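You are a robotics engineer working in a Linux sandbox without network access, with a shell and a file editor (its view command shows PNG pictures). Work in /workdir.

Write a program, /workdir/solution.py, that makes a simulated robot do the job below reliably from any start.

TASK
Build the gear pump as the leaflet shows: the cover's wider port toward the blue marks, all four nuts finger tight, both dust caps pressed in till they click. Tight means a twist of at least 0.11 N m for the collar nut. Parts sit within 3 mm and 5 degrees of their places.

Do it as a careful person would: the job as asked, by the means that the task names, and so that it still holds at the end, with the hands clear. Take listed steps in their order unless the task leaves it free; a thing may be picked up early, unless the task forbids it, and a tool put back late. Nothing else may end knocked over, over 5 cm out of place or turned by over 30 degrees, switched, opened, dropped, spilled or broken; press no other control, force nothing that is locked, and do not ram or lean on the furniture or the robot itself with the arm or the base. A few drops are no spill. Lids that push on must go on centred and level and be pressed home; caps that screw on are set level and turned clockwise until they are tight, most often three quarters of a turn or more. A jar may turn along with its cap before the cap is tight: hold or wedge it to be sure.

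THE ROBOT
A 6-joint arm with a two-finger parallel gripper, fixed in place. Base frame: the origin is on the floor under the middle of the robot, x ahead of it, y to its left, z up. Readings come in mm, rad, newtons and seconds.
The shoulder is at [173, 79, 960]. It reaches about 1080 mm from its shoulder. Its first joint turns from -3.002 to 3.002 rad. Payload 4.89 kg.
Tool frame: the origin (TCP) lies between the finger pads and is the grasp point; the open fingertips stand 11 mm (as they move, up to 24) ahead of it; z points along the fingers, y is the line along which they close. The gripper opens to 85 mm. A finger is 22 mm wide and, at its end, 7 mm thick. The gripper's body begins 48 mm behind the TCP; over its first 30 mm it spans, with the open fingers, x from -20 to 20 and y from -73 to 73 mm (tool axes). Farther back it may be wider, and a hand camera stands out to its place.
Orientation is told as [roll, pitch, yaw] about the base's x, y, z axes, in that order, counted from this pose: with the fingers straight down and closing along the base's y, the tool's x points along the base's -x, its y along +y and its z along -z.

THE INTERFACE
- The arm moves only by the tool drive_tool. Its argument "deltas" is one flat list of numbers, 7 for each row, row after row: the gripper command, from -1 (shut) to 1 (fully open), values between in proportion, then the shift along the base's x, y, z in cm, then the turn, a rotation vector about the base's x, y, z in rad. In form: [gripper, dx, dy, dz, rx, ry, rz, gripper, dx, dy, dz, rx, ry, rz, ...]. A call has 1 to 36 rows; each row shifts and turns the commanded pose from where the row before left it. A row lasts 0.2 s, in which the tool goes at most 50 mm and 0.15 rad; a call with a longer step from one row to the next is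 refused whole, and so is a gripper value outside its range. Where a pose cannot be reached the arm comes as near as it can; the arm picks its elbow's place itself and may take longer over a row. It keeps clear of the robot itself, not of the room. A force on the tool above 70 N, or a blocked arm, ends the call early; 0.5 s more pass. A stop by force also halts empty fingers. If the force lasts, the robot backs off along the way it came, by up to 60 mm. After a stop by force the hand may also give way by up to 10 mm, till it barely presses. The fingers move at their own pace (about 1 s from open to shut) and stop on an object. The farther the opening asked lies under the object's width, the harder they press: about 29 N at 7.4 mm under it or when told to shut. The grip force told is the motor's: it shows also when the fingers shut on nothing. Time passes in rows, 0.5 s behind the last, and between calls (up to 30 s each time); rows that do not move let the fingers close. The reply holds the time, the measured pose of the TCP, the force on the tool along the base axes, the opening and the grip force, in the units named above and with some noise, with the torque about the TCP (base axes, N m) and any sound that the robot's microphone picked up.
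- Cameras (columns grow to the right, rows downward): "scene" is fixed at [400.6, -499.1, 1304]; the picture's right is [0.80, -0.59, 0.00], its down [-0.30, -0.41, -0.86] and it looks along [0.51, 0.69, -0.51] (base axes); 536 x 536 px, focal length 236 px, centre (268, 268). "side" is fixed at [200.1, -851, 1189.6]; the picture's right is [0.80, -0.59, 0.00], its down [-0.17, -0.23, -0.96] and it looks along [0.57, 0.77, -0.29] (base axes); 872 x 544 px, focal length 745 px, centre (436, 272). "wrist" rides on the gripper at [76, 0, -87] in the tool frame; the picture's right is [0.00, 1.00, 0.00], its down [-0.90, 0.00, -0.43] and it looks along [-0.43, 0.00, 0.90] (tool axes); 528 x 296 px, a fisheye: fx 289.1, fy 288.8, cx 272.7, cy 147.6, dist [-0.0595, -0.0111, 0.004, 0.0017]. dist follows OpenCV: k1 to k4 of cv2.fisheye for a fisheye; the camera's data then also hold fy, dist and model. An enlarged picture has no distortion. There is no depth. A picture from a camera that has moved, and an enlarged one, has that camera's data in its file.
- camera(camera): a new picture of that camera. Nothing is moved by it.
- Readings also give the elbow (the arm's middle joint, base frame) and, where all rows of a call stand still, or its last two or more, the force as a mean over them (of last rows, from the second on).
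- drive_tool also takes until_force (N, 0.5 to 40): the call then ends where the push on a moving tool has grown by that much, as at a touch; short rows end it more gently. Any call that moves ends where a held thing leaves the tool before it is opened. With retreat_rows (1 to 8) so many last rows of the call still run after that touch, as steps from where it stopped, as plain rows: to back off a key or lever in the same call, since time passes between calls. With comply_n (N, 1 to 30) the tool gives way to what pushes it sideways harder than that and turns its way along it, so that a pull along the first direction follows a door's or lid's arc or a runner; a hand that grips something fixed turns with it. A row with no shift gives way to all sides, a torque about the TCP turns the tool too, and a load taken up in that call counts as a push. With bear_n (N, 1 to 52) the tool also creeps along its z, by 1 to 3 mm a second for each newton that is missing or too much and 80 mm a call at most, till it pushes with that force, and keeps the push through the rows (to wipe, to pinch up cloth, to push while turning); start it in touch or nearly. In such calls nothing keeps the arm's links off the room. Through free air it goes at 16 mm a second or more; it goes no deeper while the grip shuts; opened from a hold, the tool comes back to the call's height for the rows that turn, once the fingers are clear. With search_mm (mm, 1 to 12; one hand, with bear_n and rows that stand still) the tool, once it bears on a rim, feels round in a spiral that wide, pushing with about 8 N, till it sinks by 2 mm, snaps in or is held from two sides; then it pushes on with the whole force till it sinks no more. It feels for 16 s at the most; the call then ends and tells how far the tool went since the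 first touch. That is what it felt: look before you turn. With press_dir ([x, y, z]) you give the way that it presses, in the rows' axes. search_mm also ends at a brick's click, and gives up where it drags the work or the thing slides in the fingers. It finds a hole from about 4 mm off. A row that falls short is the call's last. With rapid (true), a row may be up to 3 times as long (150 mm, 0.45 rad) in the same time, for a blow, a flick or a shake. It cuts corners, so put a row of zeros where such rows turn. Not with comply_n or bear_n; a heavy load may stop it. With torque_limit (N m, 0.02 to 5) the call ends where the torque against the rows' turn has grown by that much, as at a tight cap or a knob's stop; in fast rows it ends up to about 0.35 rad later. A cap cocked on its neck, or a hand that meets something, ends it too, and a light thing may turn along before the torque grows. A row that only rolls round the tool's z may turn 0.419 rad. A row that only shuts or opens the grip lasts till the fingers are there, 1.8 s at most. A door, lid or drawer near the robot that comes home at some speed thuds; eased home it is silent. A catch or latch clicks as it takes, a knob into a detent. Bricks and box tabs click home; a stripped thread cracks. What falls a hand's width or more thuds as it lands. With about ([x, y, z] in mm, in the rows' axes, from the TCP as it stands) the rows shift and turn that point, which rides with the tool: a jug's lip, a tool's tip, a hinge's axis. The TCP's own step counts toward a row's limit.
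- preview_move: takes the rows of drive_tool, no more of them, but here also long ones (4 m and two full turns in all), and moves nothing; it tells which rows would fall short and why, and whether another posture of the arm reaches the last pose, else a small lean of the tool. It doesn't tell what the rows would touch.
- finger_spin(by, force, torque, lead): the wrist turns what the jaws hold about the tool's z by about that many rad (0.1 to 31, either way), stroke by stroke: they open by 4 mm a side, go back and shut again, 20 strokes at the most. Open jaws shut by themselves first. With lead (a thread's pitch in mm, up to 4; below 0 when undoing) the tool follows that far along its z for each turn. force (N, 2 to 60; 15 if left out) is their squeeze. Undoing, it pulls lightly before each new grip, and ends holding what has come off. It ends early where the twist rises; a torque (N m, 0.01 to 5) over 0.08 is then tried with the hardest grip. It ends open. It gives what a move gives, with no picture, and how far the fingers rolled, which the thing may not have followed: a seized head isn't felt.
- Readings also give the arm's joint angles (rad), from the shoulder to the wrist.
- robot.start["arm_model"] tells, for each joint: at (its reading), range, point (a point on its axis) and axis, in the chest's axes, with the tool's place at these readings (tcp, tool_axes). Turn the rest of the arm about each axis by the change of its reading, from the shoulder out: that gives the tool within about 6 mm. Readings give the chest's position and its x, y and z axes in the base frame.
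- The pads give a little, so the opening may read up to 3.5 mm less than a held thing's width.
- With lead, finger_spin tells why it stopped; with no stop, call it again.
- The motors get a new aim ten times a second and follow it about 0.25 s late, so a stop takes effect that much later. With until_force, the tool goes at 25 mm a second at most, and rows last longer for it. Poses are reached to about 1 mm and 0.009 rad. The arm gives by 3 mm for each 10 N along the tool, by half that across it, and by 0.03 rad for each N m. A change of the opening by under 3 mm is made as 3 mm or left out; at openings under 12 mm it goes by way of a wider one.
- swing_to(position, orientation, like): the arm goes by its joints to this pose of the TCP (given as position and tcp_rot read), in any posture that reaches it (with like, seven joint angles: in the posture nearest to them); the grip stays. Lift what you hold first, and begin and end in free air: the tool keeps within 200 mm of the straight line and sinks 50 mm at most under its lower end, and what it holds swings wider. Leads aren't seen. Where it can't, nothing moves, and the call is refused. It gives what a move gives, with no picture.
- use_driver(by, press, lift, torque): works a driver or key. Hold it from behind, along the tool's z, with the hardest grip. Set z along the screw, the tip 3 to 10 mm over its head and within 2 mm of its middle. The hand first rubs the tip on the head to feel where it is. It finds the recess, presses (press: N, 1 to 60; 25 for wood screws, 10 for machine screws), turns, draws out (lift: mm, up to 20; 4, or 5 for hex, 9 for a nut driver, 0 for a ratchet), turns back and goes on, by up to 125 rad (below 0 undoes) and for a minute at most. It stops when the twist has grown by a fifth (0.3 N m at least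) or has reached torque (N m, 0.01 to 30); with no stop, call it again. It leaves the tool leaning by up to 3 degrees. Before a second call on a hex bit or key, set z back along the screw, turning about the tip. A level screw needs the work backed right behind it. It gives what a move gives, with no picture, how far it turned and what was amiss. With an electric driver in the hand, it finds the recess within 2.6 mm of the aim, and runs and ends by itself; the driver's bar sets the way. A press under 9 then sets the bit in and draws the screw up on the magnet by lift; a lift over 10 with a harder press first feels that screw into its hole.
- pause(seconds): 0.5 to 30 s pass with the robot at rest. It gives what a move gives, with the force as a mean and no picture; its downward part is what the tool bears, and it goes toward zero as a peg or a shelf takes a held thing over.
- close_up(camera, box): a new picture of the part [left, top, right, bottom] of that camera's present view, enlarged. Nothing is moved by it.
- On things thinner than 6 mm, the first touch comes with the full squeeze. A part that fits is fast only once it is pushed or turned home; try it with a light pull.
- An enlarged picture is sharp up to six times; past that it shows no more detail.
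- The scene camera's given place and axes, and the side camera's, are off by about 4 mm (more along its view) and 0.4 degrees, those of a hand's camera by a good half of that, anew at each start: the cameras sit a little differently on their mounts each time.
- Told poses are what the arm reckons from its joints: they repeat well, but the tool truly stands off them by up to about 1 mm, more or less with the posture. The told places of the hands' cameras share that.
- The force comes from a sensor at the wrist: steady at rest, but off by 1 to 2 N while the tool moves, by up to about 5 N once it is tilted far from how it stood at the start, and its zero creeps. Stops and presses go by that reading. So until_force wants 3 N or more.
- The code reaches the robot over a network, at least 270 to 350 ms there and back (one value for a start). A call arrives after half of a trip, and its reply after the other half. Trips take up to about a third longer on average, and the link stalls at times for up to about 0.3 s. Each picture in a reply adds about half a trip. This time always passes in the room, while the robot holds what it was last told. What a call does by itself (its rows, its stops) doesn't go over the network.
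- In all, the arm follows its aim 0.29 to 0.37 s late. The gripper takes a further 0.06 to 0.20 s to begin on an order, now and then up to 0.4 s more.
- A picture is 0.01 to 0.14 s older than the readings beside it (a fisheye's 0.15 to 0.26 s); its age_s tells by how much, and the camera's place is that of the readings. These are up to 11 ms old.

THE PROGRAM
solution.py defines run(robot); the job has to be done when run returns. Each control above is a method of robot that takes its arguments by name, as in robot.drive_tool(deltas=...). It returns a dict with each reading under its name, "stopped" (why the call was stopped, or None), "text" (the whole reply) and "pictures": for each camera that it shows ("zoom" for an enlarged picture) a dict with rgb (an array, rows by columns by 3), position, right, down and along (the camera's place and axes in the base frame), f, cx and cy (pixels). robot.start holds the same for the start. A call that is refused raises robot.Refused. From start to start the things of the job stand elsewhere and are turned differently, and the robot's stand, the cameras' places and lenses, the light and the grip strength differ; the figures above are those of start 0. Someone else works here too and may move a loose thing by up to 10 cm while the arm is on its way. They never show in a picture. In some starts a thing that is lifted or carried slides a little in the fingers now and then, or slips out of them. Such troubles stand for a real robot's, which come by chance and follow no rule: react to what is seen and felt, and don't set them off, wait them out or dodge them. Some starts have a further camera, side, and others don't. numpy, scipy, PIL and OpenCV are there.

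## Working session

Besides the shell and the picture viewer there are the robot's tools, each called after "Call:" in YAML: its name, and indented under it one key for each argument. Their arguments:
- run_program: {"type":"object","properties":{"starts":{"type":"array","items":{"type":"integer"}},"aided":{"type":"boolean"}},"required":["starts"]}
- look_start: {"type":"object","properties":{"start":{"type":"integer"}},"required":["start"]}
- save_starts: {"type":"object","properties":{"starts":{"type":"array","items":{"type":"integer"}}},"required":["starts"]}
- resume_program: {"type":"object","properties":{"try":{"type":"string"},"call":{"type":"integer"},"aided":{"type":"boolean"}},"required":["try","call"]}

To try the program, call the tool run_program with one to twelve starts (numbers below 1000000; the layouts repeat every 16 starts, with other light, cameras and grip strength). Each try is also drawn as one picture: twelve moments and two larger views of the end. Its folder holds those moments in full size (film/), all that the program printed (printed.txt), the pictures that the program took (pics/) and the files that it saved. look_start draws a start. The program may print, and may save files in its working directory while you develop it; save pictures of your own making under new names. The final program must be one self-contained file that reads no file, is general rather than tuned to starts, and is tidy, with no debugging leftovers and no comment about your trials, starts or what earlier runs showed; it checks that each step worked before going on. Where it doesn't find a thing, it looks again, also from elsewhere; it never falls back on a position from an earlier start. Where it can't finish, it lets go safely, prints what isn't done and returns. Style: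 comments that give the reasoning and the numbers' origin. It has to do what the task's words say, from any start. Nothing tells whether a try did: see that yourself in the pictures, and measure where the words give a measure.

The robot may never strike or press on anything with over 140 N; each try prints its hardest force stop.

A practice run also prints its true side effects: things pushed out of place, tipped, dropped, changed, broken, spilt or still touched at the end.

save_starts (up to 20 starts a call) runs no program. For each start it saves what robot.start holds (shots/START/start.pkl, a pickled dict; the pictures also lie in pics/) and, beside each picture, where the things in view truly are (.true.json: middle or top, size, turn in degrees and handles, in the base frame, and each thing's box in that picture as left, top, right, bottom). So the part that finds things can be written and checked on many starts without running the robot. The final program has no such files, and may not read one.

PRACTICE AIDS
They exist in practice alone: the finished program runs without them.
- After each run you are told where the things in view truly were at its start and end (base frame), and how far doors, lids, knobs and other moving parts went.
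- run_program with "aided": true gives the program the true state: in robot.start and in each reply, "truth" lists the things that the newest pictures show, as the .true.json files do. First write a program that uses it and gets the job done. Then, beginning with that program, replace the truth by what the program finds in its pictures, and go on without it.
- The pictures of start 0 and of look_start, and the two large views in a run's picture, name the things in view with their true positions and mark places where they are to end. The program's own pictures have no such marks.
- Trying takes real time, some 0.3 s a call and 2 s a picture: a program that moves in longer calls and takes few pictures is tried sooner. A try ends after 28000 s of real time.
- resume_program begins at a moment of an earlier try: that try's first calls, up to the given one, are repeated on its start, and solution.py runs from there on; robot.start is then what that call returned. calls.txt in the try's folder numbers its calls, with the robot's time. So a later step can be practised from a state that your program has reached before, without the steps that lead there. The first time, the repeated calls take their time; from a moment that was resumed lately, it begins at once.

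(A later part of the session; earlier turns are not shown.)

```bash
cd /workdir && cat src/a_head.py src/b_shapes.py src/c_vision.py
```

```text
"""Build the gear pump: find each part with the hand camera, set it in the leaflet's order, check it.

Lengths are in mm, angles in rad, forces in N.  A pose is a 4 x 4 matrix in the base frame unless
its name says otherwise.  Every part's own z is its upward axis when built in, with 0 at its foot.
"""
import functools
import itertools

import cv2
import numpy as np
from scipy.ndimage import grey_dilation, maximum_filter1d
from scipy.spatial.transform import Rotation

X, Y, Z = np.eye(3)
RANDOM = np.random.default_rng(0)


# ------------------------------------------------------------------------------------- geometry

def turn(vector):
    return Rotation.from_rotvec(vector).as_matrix()


def turn_vector(matrix):
    return Rotation.from_matrix(matrix[:3, :3]).as_rotvec()


def pose(point=(0, 0, 0), axes=np.eye(3)):
    result = np.eye(4)
    result[:3, :3], result[:3, 3] = axes, point
    return result


def inverse(frame):
    return pose(-frame[:3, :3].T @ frame[:3, 3], frame[:3, :3].T)


def carry(frame, points):
    """Points given in `frame`, told in the frame that `frame` stands in."""
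    return np.asarray(points, float) @ frame[:3, :3].T + frame[:3, 3]


def shifted(frame, vector):
    return pose(frame[:3, 3] + vector, frame[:3, :3])


def heading(vector):
    return np.arctan2(vector[1], vector[0])


def level(angle):
    return np.array([np.cos(angle), np.sin(angle), 0.0])


def wrap(angle, period=2 * np.pi):
    return (angle + period / 2) % period - period / 2


def length(vector):
    return np.linalg.norm(vector, axis=-1)


def angle_between(a, b):
    return np.arccos(np.clip(a @ b / (length(a) * length(b)), -1, 1))


# --------------------------------------------------------------------------------------- shapes

def circle(radius, x=0.0, y=0.0):
    a = np.linspace(0, 2 * np.pi, max(24, int(6 * radius)), endpoint=False)
    return np.c_[x + radius * np.cos(a), y + radius * np.sin(a)]


def oblong(half_x, half_y, corner, x=0.0, y=0.0):
    points = []
    for k, (sx, sy) in enumerate(((1, 1), (-1, 1), (-1, -1), (1, -1))):
        for a in (k + np.linspace(0, 1, 6)) * np.pi / 2:
            points.append((x + sx * (half_x - corner) + corner * np.cos(a),
                           y + sy * (half_y - corner) + corner * np.sin(a)))
    return np.array(points)


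def hexagon(flats):
    """Two flats face along y."""
    return np.array([level(a)[:2] for a in np.arange(6) * np.pi / 3]) * flats / np.sqrt(3)


def toothed():
    """Ten teeth, one of them along x; a flank is given as (radius, half width)."""
    flank = [(9.3, 1.55), (11.75, 1.75), (13.5, 1.4), (15.0, 0.6)]
    tooth = np.array([(r, -w, 0) for r, w in flank] + [(r, w, 0) for r, w in flank[::-1]])
    return np.vstack([tooth @ turn(Z * k * np.pi / 5).T for k in range(10)])[:, :2]


def cavity(radius, apart):
    """Two overlapping bores."""
    half = np.pi - np.arccos(apart / radius)
    arc = np.array([level(a)[:2] * radius + (apart, 0) for a in np.linspace(-half, half, 60)[:-1]])
    return np.vstack([arc, -arc])


def lattice(low, high, spacing):
    """Points that fill a box, its faces included."""
    ticks = [np.linspace(a, b, int(np.ceil((b - a) / spacing)) + 1) for a, b in zip(low, high)]
    return np.stack(np.meshgrid(*ticks), -1).reshape(-1, len(ticks))


def through_box(points, rays, low, high):
    """How far along each ray it enters and leaves the box."""
    hits = (np.array([low, high])[:, None] - points) / np.where(np.abs(rays) < 1e-9, 1e-9, rays)
    return np.maximum(hits.min(0).max(1), 0.6), hits.max(0).min(1)


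class Prism:
    """An outline drawn out from `low` to `high`, with through holes and bevelled ends."""

    def __init__(self, outline, low, high, holes=(), bevel=(0, 0), marks=()):
        self.outline, self.low, self.high = outline, low, high
        self.holes, self.bevel, self.marks = holes, bevel, marks


class Shape:
    """A union of prisms that can tell which of its edges a camera sees."""
    CELL = 0.25

    def __init__(self, *prisms, spacing=1.0):
        self.prisms, self.spacing = prisms, spacing
        self.cuts = np.unique([z for p in prisms for z in (p.low, p.high)]).astype(float)
        self.half = np.abs(np.vstack([p.outline for p in prisms])).max(axis=0)
        self.height = self.cuts[-1]
        self.middle = Z * (self.cuts[0] + self.cuts[-1]) / 2
        self.radius = length(np.r_[self.half, self.height - self.middle[2]])
        self.rims = np.vstack([rim for p in prisms for rim in self._rims(p)])
        self.slabs = np.array([self._slab(z) for z in (self.cuts[1:] + self.cuts[:-1]) / 2])
        self.corners = [np.vstack([np.c_[p.outline, np.full(len(p.outline), z)] for z in (p.low, p.high)])
                        for p in prisms]
        cells = lattice(np.r_[-self.half, self.cuts[0]] + 0.5, np.r_[self.half, self.height] - 0.5, 1.3 * spacing)
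        self.filling = cells[self.contains(cells)]

    def walls(self):
        """For each prism, points all over its outer wall."""
        return [np.array([np.r_[xy, z] for xy in self._samples(p.outline, 0.5)[0]
                          for z in np.linspace(p.low + p.bevel[0] / 2, p.high - p.bevel[1] / 2,
                                               int(2 * (p.high - p.low)) + 2)]) for p in self.prisms]

    @staticmethod
    def _samples(loop, spacing):
        """Evenly spread points of a closed line, and its direction at each."""
        sides = np.roll(loop, -1, axis=0) - loop
        ends = np.cumsum(length(sides))
        count = max(12, int(ends[-1] / spacing))
        at = (np.arange(count) + 0.5) * ends[-1] / count
        k = np.searchsorted(ends, at)
        along = sides[k] / length(sides[k])[:, None]
        return loop[k] + sides[k] - along * (ends[k] - at)[:, None], along

    def _rims(self, prism):
        """Rows of: point, direction, and the normals of the two faces that meet there."""
        loops = [(prism.outline, 1)] + [(h, -1) for h in prism.holes] + [(m, 0) for m in prism.marks]
        for loop, side in loops:
            xy, along = self._samples(loop, self.spacing)
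            flat = np.zeros((len(xy), 1))
            wall = side * np.c_[along[:, 1], -along[:, 0], flat]
            for z, up, bevel in ((prism.low, -1, prism.bevel[0]), (prism.high, 1, prism.bevel[1])):
                point, face = np.c_[xy, flat + z], np.c_[flat, flat, flat + up]
                if side == 1 and bevel:
                    slope = (wall + face) / np.sqrt(2)
                    yield np.c_[point - wall * bevel, along, flat, face, slope]
                    yield np.c_[point - face * bevel, along, flat, wall, slope]
                elif side or up == 1:
                    yield np.c_[point, along, flat, face, wall if side == 1 else face]

    def _slab(self, z):
        """The section at height z as a raster, a cell thinner so that no face hides itself."""
        raster = np.zeros((2 * self.half[::-1] / self.CELL).astype(int) + 9, np.uint8)
        for prism in (p for p in self.prisms if p.low < z < p.high):
            for loop, value in [(prism.outline, 1)] + [(h, 0) for h in prism.holes]:
                cells = (loop + self.half) / self.CELL + 4
                cv2.fillPoly(raster, [np.round(cells * 16).astype(np.int32)], value, shift=4)
        return cv2.erode(raster, np.ones((5, 5), np.uint8)).astype(bool)

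    def contains(self, points):
        slab = np.searchsorted(self.cuts, points[..., 2]) - 1
        near = (slab >= 0) & (slab < len(self.slabs)) & (np.abs(points[..., :2]) < self.half).all(-1)
        cell = ((points[near][:, :2] + self.half) / self.CELL + 4.5).astype(int)
        near[near] = self.slabs[slab[near], cell[:, 1], cell[:, 0]]
        return near

    def hides(self, points, eye):
        """Which of the points (own frame) lie behind this shape for a camera at `eye`."""
        ray = (eye - points) / length(eye - points)[:, None]
        enter, leave = through_box(points, ray, np.r_[-self.half, self.cuts[0]], np.r_[self.half, self.height])
        hidden = leave > enter
        if hidden.any():
            span = (leave - enter)[hidden, None]
            steps = enter[hidden, None] + span * np.linspace(0, 1, int(min(span.max(), 70)) + 3)
            marched = points[hidden, None] + ray[hidden, None] * steps[..., None]
            hidden[hidden] = self.contains(marched).any(axis=1)
        return hidden

    def edges(self, eye):
        """Points and directions of the rims and outlines that are seen from `eye` (own frame)."""
        ray = (eye - self.rims[:, :3]) / length(eye - self.rims[:, :3])[:, None]
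        facing = np.maximum((ray * self.rims[:, 6:9]).sum(1), (ray * self.rims[:, 9:]).sum(1)) > 0.06
        found = [self.rims[facing, :6]]
        for prism in self.prisms:
            sides = np.roll(prism.outline, -1, axis=0) - prism.outline
            to_eye = eye[:2] - prism.outline
            front = sides[:, 1] * to_eye[:, 0] > sides[:, 0] * to_eye[:, 1]
            for corner in prism.outline[front != np.roll(front, 1)]:
                steep = length(eye[:2] - corner) / length(eye - np.r_[corner, prism.high])
                step = self.spacing / max(steep, 0.05)
                zs = np.arange(prism.low + prism.bevel[0] + step / 2, prism.high - prism.bevel[1], step)
                found.append(np.array([np.r_[corner, z, Z] for z in zs]).reshape(-1, 6))
        found = np.vstack(found)
        found = found[~self.hides(found[:, :3], eye)]
        return found[:, :3], found[:, 3:]


# ---------------------------------------------------------------------------------------- parts

# Colours, as the logarithms of red / green and blue / green less those of the bench's paint.
UNSEEN, GREEN, GREY, WARM, RED, BLUE = range(6)
HUES = [(GREY, 0.22, 0.15), (WARM, 0.45, -0.2), (WARM, 0.4, -0.7), (RED, 1.1, 0.0), (BLUE, -0.3, 0.6)]


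class Kind:
    """A sort of thing, and how it is gripped when it stands the right way up.

    The fingers close along its own y on `width`, their tips at its own height `tips`.  It looks the
    same after a turn by `period` (0 if round).  On its side it rests on the rim `lying`: that rim's
    height and radius, and the angle by which the top end droops.  A plate's side is its short end.
    """

    def __init__(self, name, shape, colour, period, width=0.0, tips=0.0, lying=None, reversible=False):
        self.name, self.shape, self.colour, self.period = name, shape, colour, period
        self.width, self.tips, self.reversible = width, tips, reversible
        self.rests = {"standing": np.eye(4)}
        if lying:
            at, radius, droop = lying
            axes = turn(Y * droop) @ (np.c_[Y, Z, X] if period < np.pi else np.c_[Z, -Y, X])
            self.rests["lying"] = pose(turn(Y * droop) @ (-at, 0, radius), axes)
        if width and not reversible:
            self.rests["inverted"] = pose(Z * shape.height, turn(X * np.pi))


# All sizes were measured on enlarged pictures of the parts, rectified onto their faces.  The pump's
# frame has its origin on top of the base plate, between the bores, and x toward the blue marks.
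STUDS = [(34, 20), (-34, -20), (34, -20), (-34, 20)]  # crosswise, the order for the nuts
STUD_TOP = 76.1
DOWEL, BORE = 36.0, 12.75
BENCH = 740.0  # height of the bench top
DECK = 46.0  # top of the base plate over the bench
WIDE_PORT, NARROW_PORT = 13.3, -13.9
RACK_TOP = 38.7
TOOTH = np.pi / 5
PLATE = oblong(43.8, 28.9, 7)
STUD_HOLES = [circle(4.4, x, y) for x, y in STUDS]
PLATE_HOLES = STUD_HOLES + [circle(4.25, x) for x in (DOWEL, -DOWEL)]


def shaft_gear(below):
    return Shape(Prism(circle(6), 0, below, bevel=(1.5, 0)), Prism(toothed(), below, below + 19.6),
                 Prism(circle(6), below + 19.6, below + 46.5, bevel=(0, 1.5)))


def plate(height, **details):
    return Shape(Prism(PLATE, 0, height, **details), spacing=1.5)


def dust_cap(plug, flange, head):
    return Shape(Prism(circle(plug), 0, 8.5, bevel=(1.3, 0)), Prism(circle(flange), 8.5, 10.5),
                 Prism(circle(head), 10.5, 22.9), spacing=0.8)


FIXTURE = Kind("base", Shape(
    Prism(oblong(95.1, 50.2, 7), -DECK, -38.2, marks=[oblong(8, 25, 2, 82), oblong(18, 7, 2, 52, 41.4)]),
    *[Prism(oblong(10.6, 29.7, 1, x), -38.2, -19.2) for x in (52.8, -52.8)],
    Prism(oblong(65.9, 32.7, 10), -19.2, 0,
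          holes=[circle(r, side * x) for r, x in ((4.1, DOWEL), (6.2, BORE)) for side in (1, -1)]),
    *[Prism(circle(8.8, x), 0, 1.5) for x in (56, -56)],
    *[Prism(circle(3.7, x, y), 0, STUD_TOP, bevel=(0, 1.3)) for x, y in STUDS], spacing=1.5), GREY, 2 * np.pi)
FIXTURE.rests["standing"] = pose(Z * DECK)
# The tops of the fixture's bolt heads, which stand at any turn and so give no edges to go by.
BOLTS = [np.c_[circle(7.5, side * x, y), np.full(45, z + 7)] for side in (1, -1)
         for x, y, z in ((82.5, 38, -38.2), (82.5, -38, -38.2), (56, 0, 0))]
RACK = Kind("rack", Shape(Prism(oblong(97.3, 22.5, 2), 0, RACK_TOP, holes=[
    circle(r, x) for r, x in ((6.6, -71.3), (6.6, -15.7), (4.9, 32.3), (4.9, 74.3))]), spacing=2), WARM, 2 * np.pi)
PIN = Kind("dowel pin", Shape(Prism(circle(4), 0, 61, bevel=(1.5, 1.5)), spacing=0.7), GREY, 0,
           width=8, tips=46, lying=(30.5, 4, 0), reversible=True)
DRIVE = Kind("drive gear", shaft_gear(32.7), GREY, TOOTH, width=12, tips=59, lying=(42.5, 14.4, 0))
IDLER = Kind("idler gear", shaft_gear(12.7), GREY, TOOTH, width=12, tips=39, lying=(22.5, 14.4, 0))
THICK = Kind("thick housing", plate(19.9, holes=PLATE_HOLES + [cavity(15.43, BORE)]), GREY, np.pi,
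             width=57.8, tips=4, lying=(10, 43.8, 0), reversible=True)
THIN = Kind("thin housing", plate(10, holes=PLATE_HOLES + [cavity(15.43, BORE)]), GREY, np.pi,
            width=57.8, tips=1.5, reversible=True)
CENTRE = Kind("centre plate", plate(10, holes=PLATE_HOLES + [circle(6.27, x) for x in (BORE, -BORE)]), WARM, np.pi,
              width=57.8, tips=1.5, reversible=True)
COVER = Kind("cover", plate(23.7, holes=STUD_HOLES, marks=[
    circle(r, x) for r, x in ((9.5, WIDE_PORT), (12.7, WIDE_PORT), (6.7, NARROW_PORT), (10.15, NARROW_PORT))]),
    GREY, 2 * np.pi, width=57.8, tips=6, lying=(12, 43.8, 0))
NARROW = Kind("narrow gear", Shape(Prism(toothed(), 0, 9.5, holes=[circle(6.4)])), GREY, TOOTH,
              width=28.9, tips=1.8, reversible=True)
NUT = Kind("collar nut", Shape(Prism(circle(8.55), 0, 1.75), Prism(hexagon(13), 1.75, 16.4, holes=[circle(4)]),
                               spacing=0.7), WARM, np.pi / 3, width=13, tips=4.5, lying=(1.75, 8.55, 0.14))
BLUE_CAP = Kind("blue cap", dust_cap(9.2, 11.5, 9.7), BLUE, 0, width=19.4, tips=12, lying=(10.5, 11.5, 0.14))
RED_CAP = Kind("red cap", dust_cap(6.5, 8.95, 7.4), RED, 0, width=14.8, tips=12, lying=(10.5, 8.95, 0.12))
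PLATES, SHAFTS, CAPS = (THICK, THIN, CENTRE, COVER), (DRIVE, IDLER), (BLUE_CAP, RED_CAP)
# What the rack holds: the kind, the hole's place along the rack, and the height of the part's foot.
RACK_HOLES = [(DRIVE, -71.3, RACK_TOP - 32.7), (IDLER, -15.7, RACK_TOP - 12.7), (PIN, 32.3, 5.0), (PIN, 74.3, 5.0)]


def alike(kind):
    """The kinds that it may be taken for from afar."""
    return next((group for group in (PLATES, SHAFTS) if kind in group), (kind,))


class Thing:
    """A thing at a pose, in one of its kind's rests or else "askew".

    How well pictures bear it out, from 0 to 1, is told by its `edges`, and in all by its `support`.
    """

    def __init__(self, kind, frame, rest="standing", support=0.0):
        self.kind, self.shape, self.frame, self.rest = kind, kind.shape, frame, rest
        self.support = self.edges = support

    @property
    def middle(self):
        return carry(self.frame, self.shape.middle)

    @property
    def blocks(self):
        return [carry(self.frame, corners) for corners in self.shape.corners]

    @property
    def top(self):
        return max(block[:, 2].max() for block in self.blocks)

    @property
    def bottom(self):
        return min(block[:, 2].min() for block in self.blocks)

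    @property
    def on_bench(self):
        return self.bottom < BENCH + 2.5

    def points(self, count):
        return carry(self.frame, self.shape.filling[::len(self.shape.filling) // count + 1])

    def hides(self, points, eye):
        back = inverse(self.frame)
        return self.shape.hides(carry(back, points), carry(back, eye))

# ------------------------------------------------------------------------- pictures and fitting

def disc(radius):
    return cv2.getStructuringElement(cv2.MORPH_ELLIPSE, (2 * int(radius) + 1,) * 2)


def slopes(image, least_grain):
    """An image's slopes along x and y, in units of its grain.  Most of it is plain, so that is the median."""
    both = [cv2.Sobel(image, cv2.CV_32F, *order, scale=1 / 8) for order in ((1, 0), (0, 1))]
    return np.array(both) / np.float32(max(np.median(length(np.dstack(both))), least_grain))


def edgeness(dx, dy, nx, ny):
    """Slope across an edge of that normal, less the slope along it."""
    return np.maximum(length(dx * nx + dy * ny) - length(dx * ny - dy * nx), 0)


class View:
    """A picture whose camera sits at `mount` on `tool`; `hand` lists the hand's boxes on that tool."""

    def __init__(self, picture, tool, mount=np.eye(4), hand=()):
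        self.picture, self.tool, self.frame, self.hand = picture, tool, tool @ mount, hand
        self.rgb = np.asarray(picture["rgb"])
        self.size = np.array(self.rgb.shape[1::-1])
        self.focal = np.array([picture["f"], picture.get("fy", picture["f"])])
        self.centre = np.array([picture["cx"], picture["cy"]]) - 0.5
        self.lens = picture.get("dist")
        # The root evens out the contrast of edges on dark and on bright parts.
        self.slope = slopes(cv2.GaussianBlur(np.sqrt(self.rgb.astype(np.float32) / 255), (0, 0), 0.9), 0.0012)

    @property
    def eye(self):
        return self.frame[:3, 3]

    def _bend(self, angle):
        return angle * (1 + sum(k * angle ** (2 * i + 2) for i, k in enumerate(self.lens)))

    def project(self, points):
        local = (points - self.eye) @ self.frame[:3, :3]
        if self.lens is None:
            scale = 1 / np.maximum(local[..., 2], 1e-3)
        else:
            out = np.maximum(length(local[..., :2]), 1e-9)
            scale = self._bend(np.arctan2(out, local[..., 2])) / out
        return self.centre + self.focal * local[..., :2] * scale[..., None]

    def onto(self, pixels, z):
        """Where the rays through these pixels meet the level z."""
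        flat = (np.asarray(pixels, float) - self.centre) / self.focal
        if self.lens is not None:
            angle = out = np.maximum(length(flat), 1e-9)
            for _ in range(8):
                angle = angle + out - self._bend(angle)
            flat = flat * (np.tan(angle) / out)[..., None]
        ray = np.concatenate([flat, np.ones_like(flat[..., :1])], -1) @ self.frame[:3, :3].T
        return self.eye + ray * ((z - self.eye[2]) / ray[..., 2:])

    def inside(self, pixels, border=2):
        return ((pixels >= border) & (pixels < self.size - 1 - border)).all(-1)

    def scale(self, point):
        """Pixels to the mm at that point."""
        step = self.project(np.array([point, point + self.frame[:3, 0]]))
        return length(step[1] - step[0])

    def sample(self, image, pixels):
        pixels = np.asarray(pixels, np.float32)
        return cv2.remap(image, pixels[..., 0], pixels[..., 1], cv2.INTER_LINEAR)

    def unhidden(self, points, solids=()):
        seen = np.ones(len(points), bool)
        local = carry(inverse(self.tool), points)
        rays = carry(inverse(self.tool), self.eye) - local
        for low, high in self.hand:
            enter, leave = through_box(local, rays / length(rays)[:, None], low - 0.3, high + 0.3)
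            seen &= leave < enter
        for thing in solids:
            seen &= ~thing.hides(points, self.eye)
        return seen

    def shows(self, points, solids):
        """The share of the points that are in the picture and not hidden."""
        return (self.inside(self.project(points), 6) & self.unhidden(points, solids)).mean()

    def silhouette(self, clouds, border):
        """Which pixels the clouds' convex hulls cover, with `border` pixels to spare."""
        mask = np.zeros(self.rgb.shape[:2], np.uint8)
        for cloud in clouds:
            cloud = cloud[(cloud - self.eye) @ self.frame[:3, 2] > 10]
            if len(cloud):
                cv2.fillConvexPoly(mask, cv2.convexHull(np.round(self.project(cloud)).astype(np.int32)), 1)
        return cv2.dilate(mask, disc(border)) > 0

    def tones(self):
        """For each pixel, the logarithms of red / green, blue / green and green."""
        soft = np.log(cv2.GaussianBlur(self.rgb.astype(np.float32), (0, 0), 1.0) + 6)  # +6 calms dark pixels
        return np.dstack([soft[..., ::2] - soft[..., 1:2], soft[..., 1]])

    def hue_slope(self):
        return slopes(cv2.GaussianBlur(self.tones[..., :2], (0, 0), 0.8), 0.002)

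    def colours(self):
        """Each pixel's colour class.  Hues count from the bench's, which takes out the camera's cast."""
        hue = self.tones[..., :2].copy()
        paint = hue[(hue[..., 0] < -0.14) & (hue[..., 1] < 0.03) & (hue[..., 1] > hue[..., 0])]
        hue -= np.median(paint, axis=0) if len(paint) > 0.03 * self.size.prod() else (-0.27, -0.11)
        nearest = np.argmin([length(hue - np.float32(known[1:])) for known in HUES], axis=0)
        colours = np.array([known[0] for known in HUES], np.uint8)[nearest]
        colours[length(hue) < 0.13] = GREEN  # shade and gloss move the paint's hue by up to 0.1
        colours[self.silhouette([carry(self.tool, lattice(*box, 15)) for box in self.hand], 8)] = UNSEEN
        return colours

    def changes(self, old):
        """For each pixel, from 0 to 1, how plainly it differs from an older picture from the same place."""
        pixels = old.project(self.onto(np.dstack(np.meshgrid(*map(np.arange, self.size))), BENCH + DECK))
        then = old.sample(old.tones, pixels)
        now = self.tones - np.median(self.tones - then, axis=(0, 1))  # the camera may set its exposure anew
        # Edges may lie two pixels apart.  Shadows only darken, and grain makes up to 4 %.
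        more, less = now - cv2.dilate(then, disc(2)), cv2.erode(then, disc(2)) - now
        off = np.maximum(more * (1.5, 1.5, 0.7), less * (1.5, 1.5, 0.3)).max(axis=-1)
        return np.clip((off - 0.04) / 0.1, 0, 1) * old.inside(pixels)

    def outline(self, shape, frame, solids=()):
        """The shape's edge points that are seen (own frame), their pixels and normals there."""
        points, along = shape.edges(carry(inverse(frame), self.eye))
        pixels = self.project(carry(frame, points))
        keep = self.inside(pixels) & self.unhidden(carry(frame, points), solids)
        along = self.project(carry(frame, points[keep] + 0.1 * along[keep])) - pixels[keep]
        normals = np.c_[along[:, 1], -along[:, 0]] / np.maximum(length(along), 1e-9)[:, None]
        return points[keep], pixels[keep], normals

    def slope_for(self, shape, frame):
        """The highlights along a fallen pin are stronger than its outline, which only the hue shows."""
        return self.hue_slope if shape is PIN.shape and abs(frame[2, 2]) < 0.9 else self.slope

    def match(self, shape, frame, reach, solids=()):
        """For each seen edge point, the picture's edge within `reach` mm across it."""
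        points, pixels, normals = self.outline(shape, frame, solids)
        if len(points) < 8:
            return np.zeros((0, 3)), np.zeros((0, 2)), np.zeros((0, 2)), np.zeros(0)
        span = max(reach * self.scale(carry(frame, shape.middle)), 1.5)
        steps = np.arange(-np.ceil(2 * span) - 1, np.ceil(2 * span) + 2) / 2
        across = pixels[:, None] + normals[:, None] * steps[:, None]
        dx, dy = (self.sample(image, across) for image in self.slope_for(shape, frame))
        strength = edgeness(dx, dy, normals[:, :1, None], normals[:, 1:, None])
        before, here, after = strength[:, :-2], strength[:, 1:-1], strength[:, 2:]
        worth = (here > before) * (here >= after) * here / (here + 6)
        k = (worth * np.exp(-(steps[1:-1] / span) ** 2)).argmax(axis=1)
        before, here, after, worth = (a[np.arange(len(k)), k] for a in (before, here, after, worth))
        offset = steps[k + 1] + 0.25 * (after - before) / np.maximum(2 * here - before - after, 1e-6)
        return points, pixels + normals * np.where(worth > 0, offset, 0)[:, None], normals, worth

    def misses(self, frame, matches):
        """How far (mm) the matched edges lie from where the pose puts them."""
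        points, targets, normals, _ = matches
        if not len(points):
            return np.zeros(0)
        points = carry(frame, points)
        return ((self.project(points) - targets) * normals).sum(1) / self.scale(points.mean(axis=0))

    def support(self, shape, frame, solids=()):
        """The share of the seen edge points that lie on a plain edge of the picture."""
        matches = self.match(shape, frame, 0.6, solids)
        if not len(matches[0]):
            return 0.0
        allowed = max(0.45, 0.9 / self.scale(carry(frame, shape.middle)))
        return float(np.mean((np.abs(self.misses(frame, matches)) < allowed) & (matches[3] > 0.3)))

    def search(self, shape, frames, reach, solids=(), best=3):
        """Slide each pose over the bench by up to `reach`; the best as (score, pose)."""
        middle = carry(frames[0], shape.middle)
        shrink = min(1.0, 1.5 / self.scale(middle))  # cells of 0.7 mm are fine enough to start a fit
        span = int(np.ceil(reach * self.scale(middle) * shrink))
        around = int(1.3 * shape.radius * self.scale(middle) + span / shrink) + 4
        low = np.clip(self.project(middle).astype(int) - around, 0, self.size - 8)
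        high = np.clip(self.project(middle).astype(int) + around, low + 8, self.size)
        dx, dy = self.slope_for(shape, frames[0])[:, low[1]:high[1], low[0]:high[0]]
        maps = []
        for a in np.arange(8) * np.pi / 8:
            edge = edgeness(dx, dy, *level(a)[:2].astype(np.float32)).astype(np.float32)
            edge = cv2.dilate(edge / (edge + 6), np.ones((int(1 / shrink) | 1,) * 2, np.uint8))
            edge = cv2.resize(edge, None, fx=shrink, fy=shrink, interpolation=cv2.INTER_AREA)
            edge = cv2.GaussianBlur(edge, (0, 0), 0.7)
            # Less its surroundings, so that clutter scores no better than a plain bench.
            maps.append(np.pad(edge - 0.7 * cv2.GaussianBlur(edge, (0, 0), 4), span + 1))
        windows = np.lib.stride_tricks.sliding_window_view(np.array(maps), (2 * span + 1,) * 2, (1, 2))
        found = []
        for frame in frames:
            _, pixels, normals = self.outline(shape, frame, solids)
            cells = np.round((pixels - low + 0.5) * shrink + 0.5).astype(int)
            keep = ((cells >= 0) & (cells < windows.shape[2:0:-1])).all(1)
            if keep.sum() < 8:
                continue
            bins = np.round(heading(normals[keep].T) * 8 / np.pi).astype(int) % 8
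            scores = windows[bins, cells[keep, 1], cells[keep, 0]].sum(axis=0) / (keep.sum() + 10)
            slide = (np.array(np.unravel_index(scores.argmax(), scores.shape))[::-1] - span) / shrink
            middle = carry(frame, shape.middle)
            moved = self.onto(self.project(middle) + slide, middle[2])
            found.append((float(scores.max()), shifted(frame, moved - middle)))
        return sorted(found, key=lambda item: -item[0])[:best]


def settle(misses, worth, state, spread, tolerance):
    """Robust least squares for a state whose entries are expected within `spread` of zero."""
    free = np.flatnonzero(spread)
    state = state.copy()
    base = misses(state)
    slopes = np.array([(misses(state + 0.01 * spread * (np.arange(len(state)) == k)) - base) / 0.01
                       for k in free]).T
    step = np.zeros(len(free))
    for _ in range(5):
        # Neighbouring edge points share their errors, so each counts as good to 1 mm only.
        weight = worth / (1 + ((base + slopes @ step) / tolerance) ** 2) ** 2
        step = -np.linalg.solve(slopes.T * weight @ slopes + np.eye(len(free)),
                                slopes.T * weight @ base + state[free] / spread[free])
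    state[free] += step * spread[free]
    return state


def nudged(frame, state, pivot, axes=np.eye(3)):
    """The pose shifted by state[:3] and turned about `pivot` by state[3:], both along `axes`."""
    rotation = turn(axes @ state[3:6])
    return pose(pivot + rotation @ (frame[:3, 3] - pivot) + axes @ state[:3], rotation @ frame[:3, :3])


def fit(shape, frame, views, spread, solids=(), axes=np.eye(3), reaches=(1.8, 1.2, 0.8, 0.6)):
    """Draw a pose onto the pictures' edges.  Returns the pose and its support."""
    pivot, state, spread = carry(frame, shape.middle), np.zeros(6), np.array(spread, float)
    for reach in reaches:
        matches = [view.match(shape, nudged(frame, state, pivot, axes), reach, solids) for view in views]
        worth = np.concatenate([m[3] for m in matches])
        if not len(worth):
            return frame, 0.0

        def misses(trial):
            placed = nudged(frame, trial, pivot, axes)
            return np.concatenate([view.misses(placed, m) for view, m in zip(views, matches)])

        state = settle(misses, worth, state, spread, 0.8 * reach)
    frame = nudged(frame, state, pivot, axes)
    return frame, float(np.mean([view.support(shape, frame, solids) for view in views]))
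```

```bash
cd /workdir && cat src/d_arm.py src/f_cell.py
```

```text
# ------------------------------------------------------------------------------------------ arm

FINGERS_DOWN = np.diag([-1.0, 1.0, -1.0])
FULL_OPENING = 85.0
LINK_RADIUS = 62.0  # of the forearm and the wrist, with the 6 mm that the arm's model may be off


def hand_axes(yaw, tilt=0.0):
    """Fingers down, the camera looking toward `yaw`; a tilt swings the fingertips that way."""
    return turn(Z * yaw) @ turn(-Y * tilt) @ FINGERS_DOWN


def fingertip(opening):
    """How far the fingertips stand ahead of the TCP: they ride on links of 57 mm."""
    return np.sqrt(57.15 ** 2 - (opening / 2 - 5) ** 2) - 32.5


def hand_boxes(opening):
    """The hand as boxes in the tool frame, measured on pictures of it from two sides.

    The last three, the two cameras' housings and the gripper's base, are out of the camera's view.
    """
    y, z = opening / 2, fingertip(opening)
    finger = [((-11, y, z - 38), (11, y + 6.8, z)),  # pad
              ((-7.5, y + 6.8, z - 38), (7.5, y + 14.5, z - 6)),  # its back
              ((-14, y, z - 60), (14, y + 18, z - 38)),  # knuckles
              ((-14, y + 18, z - 60), (14, y + 34, z - 44)),
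              ((-19.5, 0, z - 78), (19.5, min(y + 44, 73), z - 60)),  # links
              ((-19.5, 0, -105), (19.5, 73, z - 78))]
    other = [((a[0], -b[1], a[2]), (b[0], -a[1], b[2])) for a, b in finger]
    return np.array(finger + other + [((-20, -25, -105), (20, 25, -48)), ((-57, -20, -122), (-30, 20, -84)),
                                      ((38, -16, -125), (101, 16, -84)), ((-38, -38, -150), (38, 38, -104))])


class Kinematics:
    """The arm's joints as the robot describes them, for many postures at once."""

    def __init__(self, start):
        model = start["arm_model"]
        chest = pose(start["chest position"], np.array(start["chest axes"]).T)
        self.at, self.limits = np.array(model["at"]), np.array(model["range"])
        self.points = carry(chest, model["point"])
        self.axes = np.array(model["axis"]) @ chest[:3, :3].T
        self.tool = chest @ pose(model["tcp"], np.array(model["tool_axes"]).T)
        self.foot = np.r_[self.points[0, :2], BENCH]

    def forward(self, joints):
        """Tool poses, and each joint's point and axis."""
        moved = np.tile(np.eye(4), (len(joints), 1, 1))
        points, axes = [], []
        for point, axis, angle in zip(self.points, self.axes, (joints - self.at).T):
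            points.append(moved[:, :3, :3] @ point + moved[:, :3, 3])
            axes.append(moved[:, :3, :3] @ axis)
            step = np.tile(np.eye(4), (len(joints), 1, 1))
            step[:, :3, :3] = turn(angle[:, None] * axis)
            step[:, :3, 3] = point - step[:, :3, :3] @ point
            moved = moved @ step
        return moved @ self.tool, np.stack(points, 1), np.stack(axes, 1)

    def swivel(self, tools):
        """How far the hand is turned from having its camera on the side of the arm."""
        return wrap(heading(tools[..., :3, 1].T) - np.pi / 2 - heading((tools[..., :3, 3] - self.foot).T))

    def solve(self, tools):
        """Joint angles in the starting posture's family, and which of the poses they reach."""
        tools = np.asarray(tools)
        joints = np.tile(self.at, (len(tools), 1))
        joints[:, 0] += wrap(heading((tools[:, :3, 3] - self.points[0]).T)
                             - heading(self.tool[:3, 3] - self.points[0]))
        for _ in range(40):
            now, points, axes = self.forward(joints)
            twist = Rotation.from_matrix(tools[:, :3, :3] @ now[:, :3, :3].transpose(0, 2, 1)).as_rotvec()
            error = np.c_[tools[:, :3, 3] - now[:, :3, 3], 200 * twist]
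            if np.abs(error).max() < 0.2:
                break
            slopes = np.concatenate([np.cross(axes, now[:, None, :3, 3] - points), 200 * axes], -1)
            step = np.linalg.solve(slopes @ slopes.transpose(0, 2, 1) + 25 * np.eye(7),
                                   slopes @ error[..., None])[..., 0]
            joints += step / np.maximum(1, np.abs(step).max(1, keepdims=True) / 0.4)
            joints[:, 6] = wrap(joints[:, 6])
            joints[:, 3] = np.maximum(joints[:, 3], 0.16)  # a stretched elbow has no reach to spare
        inside = (joints >= self.limits[:, 0] - 1e-6) & (joints <= self.limits[:, 1] + 1e-6)
        # Well short of half a turn, there is no doubt which way round the wrist has to turn back.
        return joints, (length(error) < 1.5) & inside.all(1) & (np.abs([joints[:, 6], self.swivel(tools)]) < 2.7).all(0)

    def spines(self, tools):
        """Points along the axes of the forearm and the wrist's links at each pose, and which poses are reached."""
        joints, reached = self.solve(tools)
        points = self.forward(joints)[1]
        # The last link runs 100 mm along the tool's z to the wrist's corner.
        bends = [points[:, 6], points[:, 6] - 100 * tools[:, :3, 2], points[:, 5], points[:, 4], points[:, 3]]
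        return np.hstack([np.linspace(a, b, 20, axis=1) for a, b in zip(bends, bends[1:])]), reached


class Arm:
    """Moves by poses rather than rows, and takes pictures with the hand camera."""

    def __init__(self, robot):
        self.robot, self.kinematics, self.heard = robot, Kinematics(robot.start), []
        self.read(robot.start)
        self.aim, self.asked, self.foot = self.tool, FULL_OPENING, self.kinematics.foot
        self.lens = robot.start["pictures"]["wrist"]
        self.mount = inverse(self.tool) @ self.told(self.lens)

    @staticmethod
    def told(picture):
        axes = Rotation.from_matrix(np.c_[picture["right"], picture["down"], picture["along"]])
        return pose(picture["position"], axes.as_matrix())

    def read(self, reply):
        self.reply = reply
        self.tool = pose(reply["position"],
                         Rotation.from_euler("xyz", reply["tcp_rot"]).as_matrix() @ FINGERS_DOWN)
        self.force, self.opening = np.array(reply["ft_force"]), reply["gripper_width"]
        self.heard += [line for line in reply["text"].splitlines() if line.startswith("heard")]
        return reply

    @property
    def holds(self):
        """The motor also pulls when the fingers are shut on nothing."""
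        return self.reply["gripper_force"] > 4 and self.opening > 1.5

    def go(self, *goals, opening=None, stride=40.0, swing=0.12, rest=0, **options):
        """Straight through the goals, `stride` mm a row.  False if the move was cut short."""
        self.asked = self.asked if opening is None else float(np.clip(opening, 0, FULL_OPENING))
        grip = 2 * self.asked / FULL_OPENING - 1
        rows = []
        for goal in goals:
            shift, twist = goal[:3, 3] - self.aim[:3, 3], turn_vector(goal @ inverse(self.aim))
            count = int(np.ceil(max(length(shift) / stride, length(twist) / swing, 1)))
            # The robot rounds each row to 0.1 mm; rounding the running sum keeps that from adding up.
            path = np.round(np.linspace(0 * shift, shift, count + 1), 1)
            twist = np.round(twist / count, 4)
            rows += [[grip, *(step / 10), *twist] for step in np.diff(path, axis=0)]
            self.aim = pose(self.aim[:3, 3] + path[-1], turn(twist * count) @ self.aim[:3, :3])
        rows += [[grip, 0, 0, 0, 0, 0, 0]] * rest
        for k in range(0, len(rows), 36):
            reply = self.read(self.robot.drive_tool(deltas=np.ravel(rows[k:k + 36]).tolist(), **options))
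            if reply["stopped"] or "out of reach" in reply["text"] or "leant on" in reply["text"]:
                self.aim = self.tool
                return False
        if "bear_n" in options:
            self.aim = self.tool
        return True

    def trim_aim(self):
        """In free air the tool is where it was aimed, to 0.3 mm; what is left tells how far the count is off."""
        off = np.r_[self.tool[:3, 3] - self.aim[:3, 3], turn_vector(self.tool @ inverse(self.aim))]
        self.aim = nudged(self.aim, off * (0.3 if length(off) < 1.2 else 1), self.aim[:3, 3])

    def spin(self, **options):
        """Turn a nut stroke by stroke.  True if the twist rose to the torque asked for."""
        reply = self.read(self.robot.finger_spin(**options))
        self.aim, self.asked = self.tool, self.opening
        return "rose to the torque" in (reply["stopped"] or "")

    def zoom(self, box):
        picture = self.robot.close_up(camera="wrist", box=[float(x) for x in box])["pictures"]["zoom"]
        return View({**picture, "box": box}, self.tool, self.mount, hand_boxes(self.opening)[:-3])

    def picture(self, point, radius):
        """The hand camera's view, enlarged to `radius` mm around a point."""
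        wide = View(self.lens, self.tool, self.mount)
        # Below 88 px across, six times enlarged, there is no more detail.
        half = np.clip(radius * wide.scale(point), 44, 130)
        middle = np.clip(wide.project(point), half, wide.size - half)
        return self.zoom(np.r_[middle - half, middle + half])


# ------------------------------------------------------------------- knowing the bench, moving

class Trouble(Exception):
    """A step did not go as planned.  The text says what was seen or felt; `thing` is now in doubt."""

    def __init__(self, text, thing=None):
        super().__init__(text)
        self.thing = thing


class Cell:
    """The arm, and what it knows of the bench."""

    def __init__(self, robot):
        self.robot, self.arm = robot, Arm(robot)
        self.grid = Grid(self.arm.foot - (150, 1150, 0), self.arm.foot + 1200)
        self.fixture, self.rack, self.bench = None, None, None
        self.loose, self.built, self.clutter = [], [], []
        self.held = None  # a thing with its pose in the tool frame
        self.memory = []  # pictures, each with the things that were known to be there
        self.surveys = 0

    def solids(self, *without):
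        return [t for t in (self.fixture, self.rack, *self.built, *self.loose) if t and t not in without]

    def bulk(self, tools, opening):
        """Points on the hand and on the held part at each pose."""
        points = [lattice(low, high, 4 if high[2] > -20 else 7) for low, high in hand_boxes(opening)]
        points = np.vstack(points + ([self.held.points(400)] if self.held else []))
        return points @ tools[:, :3, :3].transpose(0, 2, 1) + tools[:, None, :3, 3]

    def room(self, tools, opening, without=(), cell=1.0, enough=8):
        """The room that the arm and its load keep at each pose; -1 if they touch, -2 if out of reach."""
        tools, result = np.asarray(tools), np.full(len(tools), -2.0)
        spines, reached = self.arm.kinematics.spines(tools) if len(tools) else (None, result > 0)
        if reached.any():
            blocks = self.clutter + [block for thing in self.solids(*without) for block in thing.blocks]
            result[reached] = np.minimum(room(self.bulk(tools[reached], opening), blocks, cell, enough),
                                         room(spines[reached], blocks, 6, enough + 5, LINK_RADIUS))
        return result

    def outward(self, frame):
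        return heading(frame[:3, 3] - self.arm.foot)

    def arc(self, start, end):
        """Poses between two, round the arm's foot, so that the wrist never passes its end stop."""
        def polar(tool):
            yaw = self.outward(tool) + self.arm.kinematics.swivel(tool)
            return np.r_[self.outward(tool), length((tool[:3, 3] - self.arm.foot)[:2]), tool[2, 3], yaw,
                         turn_vector(hand_axes(yaw).T @ tool[:3, :3])]
        a, b = polar(start), polar(end)
        count = int(np.ceil(max(length(end[:3, 3] - start[:3, 3]) / 36, length((b - a)[3:]) / 0.11, 1)))
        return [pose(self.arm.foot + level(p[0]) * p[1] + Z * (p[2] - BENCH), hand_axes(p[3]) @ turn(p[4:]))
                for p in np.linspace(a, b, count + 1)]

    def within_reach(self, tools):
        """The poses, each drawn toward the arm as far as it takes to reach it."""
        tools = np.array(tools)
        for _ in range(25):
            short = ~self.arm.kinematics.solve(tools)[1]
            if not short.any():
                break
            tools[short, :3, 3] -= [8 * level(self.outward(tool)) for tool in tools[short]]
        return tools

    def travel(self, goal, opening=None):
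        """Up, across at a height that clears everything by 16 mm, and down to the goal."""
        arm = self.arm
        width = arm.opening if opening is None else max(opening, arm.opening)
        ends = np.array([arm.aim, goal])
        way = self.arc(arm.aim, shifted(goal, Z * (arm.aim[2, 3] - goal[2, 3])))

        def across(heights):
            return self.within_reach([shifted(tool, Z * (z - tool[2, 3])) for tool, z in zip(way, heights)])

        # Any loose thing may have been moved into the way, so the tallest one sets the least height.
        tallest = max([25] + [thing.top - BENCH for thing in self.loose if thing.on_bench])
        hang = (ends[:, 2, 3] - self.bulk(ends, width)[..., 2].min(axis=1)).max()
        heights = np.full(len(way), BENCH + tallest + 12 + hang)
        heights[[0, -1]] = np.maximum(heights[0], ends[:, 2, 3])
        for lift in (15, 15, 15, 20, 20, 25, 30, 40, 50, 0):
            # A part is carried low and at half speed, so that it does not fly far should it slip.
            path = across(maximum_filter1d(heights, 3 if self.held else 2 * len(way) + 1))
            blocked = self.room(path, width, cell=4, enough=16) < 16
            if not blocked.any():
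                break
            heights[blocked] = path[blocked, 2, 3] + lift
        # The arm follows late and cuts corners, so it gets a row's rest at each.
        self.move(path[0], *path, path[-1], goal, opening=opening, stride=22 if self.held else 40, rest=1)
        arm.trim_aim()

    def move(self, *goals, **options):
        if not self.arm.go(*goals, **options):
            raise Trouble(f"a move ended early: {self.arm.reply['stopped'] or 'the arm did not get there'}")

    def vantage(self, point, distance, swivel, slant, tilt=0.0):
        """The pose that shows a point from `distance`, `slant` off the vertical."""
        yaw = heading(point - self.arm.foot) + swivel
        axes = hand_axes(yaw, tilt)
        eye = point + distance * (Z * np.cos(slant) - level(yaw) * np.sin(slant))
        return pose(eye - axes @ self.arm.mount[:3, 3], axes)

    def overview(self):
        """Pictures of all the bench in reach, from three rings of places 480 mm over it."""
        arm, scene = self.arm, self.robot.start["pictures"]["scene"]
        scene = View(scene, arm.told(scene))

        def on_bench(point):
            pixels = scene.project(point + lattice((-120, -120, 0), (120, 120, 0), 20))
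            pixels = pixels[scene.inside(pixels)].astype(int)
            return (scene.colours[pixels[:, 1], pixels[:, 0]] == GREEN).sum() > 40

        views = []
        for radius, step, tilt in ((350, 0.6, 0.0), (550, 0.45, 0.0), (730, 0.37, 0.1)):
            # Each new survey stands between the places of the last, to see what those had hidden.
            bearings = [a for a in (np.arange(-6, 7) + 0.5 * (self.surveys % 2)) * step
                        if abs(a) < 2.3 and on_bench(arm.foot + level(a) * (radius + 150))]
            if bearings and self.outward(arm.aim) > np.mean(bearings):
                bearings.reverse()
            for bearing in bearings:
                axes = hand_axes(bearing, tilt)
                eye = arm.foot + level(bearing) * radius + Z * 480
                self.travel(pose(eye - axes @ arm.mount[:3, 3], axes), opening=0)
                # Two halves, short of the corners where the fisheye shows little detail.
                views += [arm.zoom(np.array(box) * np.tile(arm.lens["rgb"].shape[1::-1], 2))
                          for box in ((0.18, 0.02, 0.55, 0.68), (0.48, 0.02, 0.85, 0.68))]
        self.surveys += 1
        return views

    def calibrate(self, guess):
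        """Measure the fixture and how the camera truly sits on the hand.  Returns the pictures."""
        arm, shape, middle = self.arm, FIXTURE.shape, guess.frame[:3, 3]
        tools = [self.vantage(middle, 270, *way) for way in (
            (-1.3, 0.3), (-0.7, 0.05, -0.3), (-0.7, 0.75, 0.4), (0, 0.3), (0.7, 0.75, 0.4), (0.7, 0.05, -0.3), (1.3, 0.3))]
        views, matches = [], []
        for tool, spare in zip(tools, self.room(tools, 0, cell=4, enough=24)):
            if spare >= 24:
                self.travel(tool)
                view = arm.picture(middle - Z * 10, 110)
                frame = view.search(shape, [guess.frame], 10, best=1)[0][1]
                frame, support = fit(shape, frame, [view], [3, 3, 3, 0.01, 0.01, 0.02])
                if support > 0.45:
                    views.append(view)
                    matches.append(view.match(shape, frame, 0.8))
        if len(views) < 3:
            raise Trouble("the fixture is not plain to see from close by")

        def misses(state):
            for view in views:
                view.frame = view.tool @ arm.mount @ pose(state[6:9], turn(state[9:]))
            placed = nudged(guess.frame, state, middle)
            return np.concatenate([view.misses(placed, found) for view, found in zip(views, matches)])

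        state, spread = np.zeros(12), np.array([5, 5, 0.3, 0, 0, 0.03, 2, 2, 2, 0.006, 0.006, 0.006])
        for tolerance in (10, 3, 1, 0.6):
            state = settle(misses, np.concatenate([m[3] for m in matches]), state, spread, tolerance)
        arm.mount = arm.mount @ pose(state[6:9], turn(state[9:]))
        self.fixture = Thing(FIXTURE, nudged(guess.frame, state, middle))
        return views

    def add_parts(self, survey, wanted):
        """Add to the loose parts what the survey shows of the missing ones."""
        def missing(kind):
            return wanted[kind] - sum(thing.kind is kind and thing not in self.built for thing in survey.things)

        for kind, x, foot in RACK_HOLES if self.rack else ():
            frame = self.rack.frame @ pose((x, 0, foot))
            if missing(kind) and not any(overlap(Thing(kind, frame), thing) for thing in self.loose):
                thing = survey.examine(kind, "standing", frame)
                if thing.edges > 0.28:  # against wood only the edges tell; an empty hole gives under 0.2
                    survey.accept(thing)
        for group in (PLATES, SHAFTS, (NARROW, NUT, BLUE_CAP, RED_CAP), (PIN,)):
            usual = ("standing",) if group is PLATES else ("standing", "lying")
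            for rests, spare in ((usual, 3), (usual, 12), (("inverted",), 6)):
                survey.find({kind: missing(kind) for kind in group}, rests, spare=spare)
        self.loose = [thing for thing in survey.things if thing.kind.width and thing not in self.built]

    def survey(self, wanted):
        """Find the loose parts anew: `wanted` tells how many there are of each kind."""
        views, near = self.overview(), []
        if not self.fixture:
            first = Survey(views, self.grid)
            first.find({FIXTURE: 1}, count=1)
            if not first.things:
                raise Trouble("the fixture is not to be seen")
            self.clutter = first.clutter(self.arm.foot) + first.things[0].blocks
            near = self.calibrate(first.things[0])
            for view in views + near:
                view.frame = view.tool @ self.arm.mount
        survey = Survey(views, self.grid, [self.fixture, *self.built])
        survey.find({RACK: 1})
        self.rack, self.loose = next((thing for thing in survey.things if thing.kind is RACK), None), []
        self.add_parts(survey, wanted)
        self.bench = survey.bench
        self.clutter = survey.clutter(self.arm.foot) + [carry(self.fixture.frame, bolt) for bolt in BOLTS]
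        self.memory = self.memory or [(view, self.solids()) for view in views + near]

    def remember_pump(self):
        """Keep pictures of the pump as it now stands, to tell later what has fallen onto it."""
        top = self.fixture.frame[:3, 3] + Z * 45
        self.memory = [(view, things) for view, things in self.memory if not set(things) & set(self.built)]
        tools = [self.vantage(top, 240, *way) for way in ((-1.1, 0.4), (0, 0.3), (1.1, 0.4))]
        for tool in self.within_reach(tools):
            self.travel(tool, opening=0)
            self.memory.append((self.arm.picture(top, 80), self.solids()))

    def seek(self, kind, place, reach):
        """Add the part to the loose ones if it is found within `reach` of a place."""
        place, span, hunt = np.r_[place[:2], BENCH], np.array([reach, reach, 0]), Hunt(kind, self.solids())
        for old, things in self.memory:
            if old.inside(old.project(place + lattice(-span / 2, span / 2, 40))).sum() > 3:
                if length(self.arm.aim[:3, 3] - old.tool[:3, 3]) > 2:
                    self.travel(old.tool, opening=0)
                hunt.compare(self.arm.zoom(old.picture["box"]), old, things)
        if not hunt.views:
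            return False
        # It may lie as high as the studs' tips, but is likelier to lie low.
        places = place + span * RANDOM.uniform(-1, 1, (400, 1000, 3))
        places[..., 2] += (DECK + STUD_TOP + 15) * RANDOM.random((400, 1000)) ** 2
        thing = hunt.find(places)
        if thing.support > 0.25:  # pictures in which nothing has changed give under 0.15
            self.loose.append(thing)
        return thing in self.loose
```

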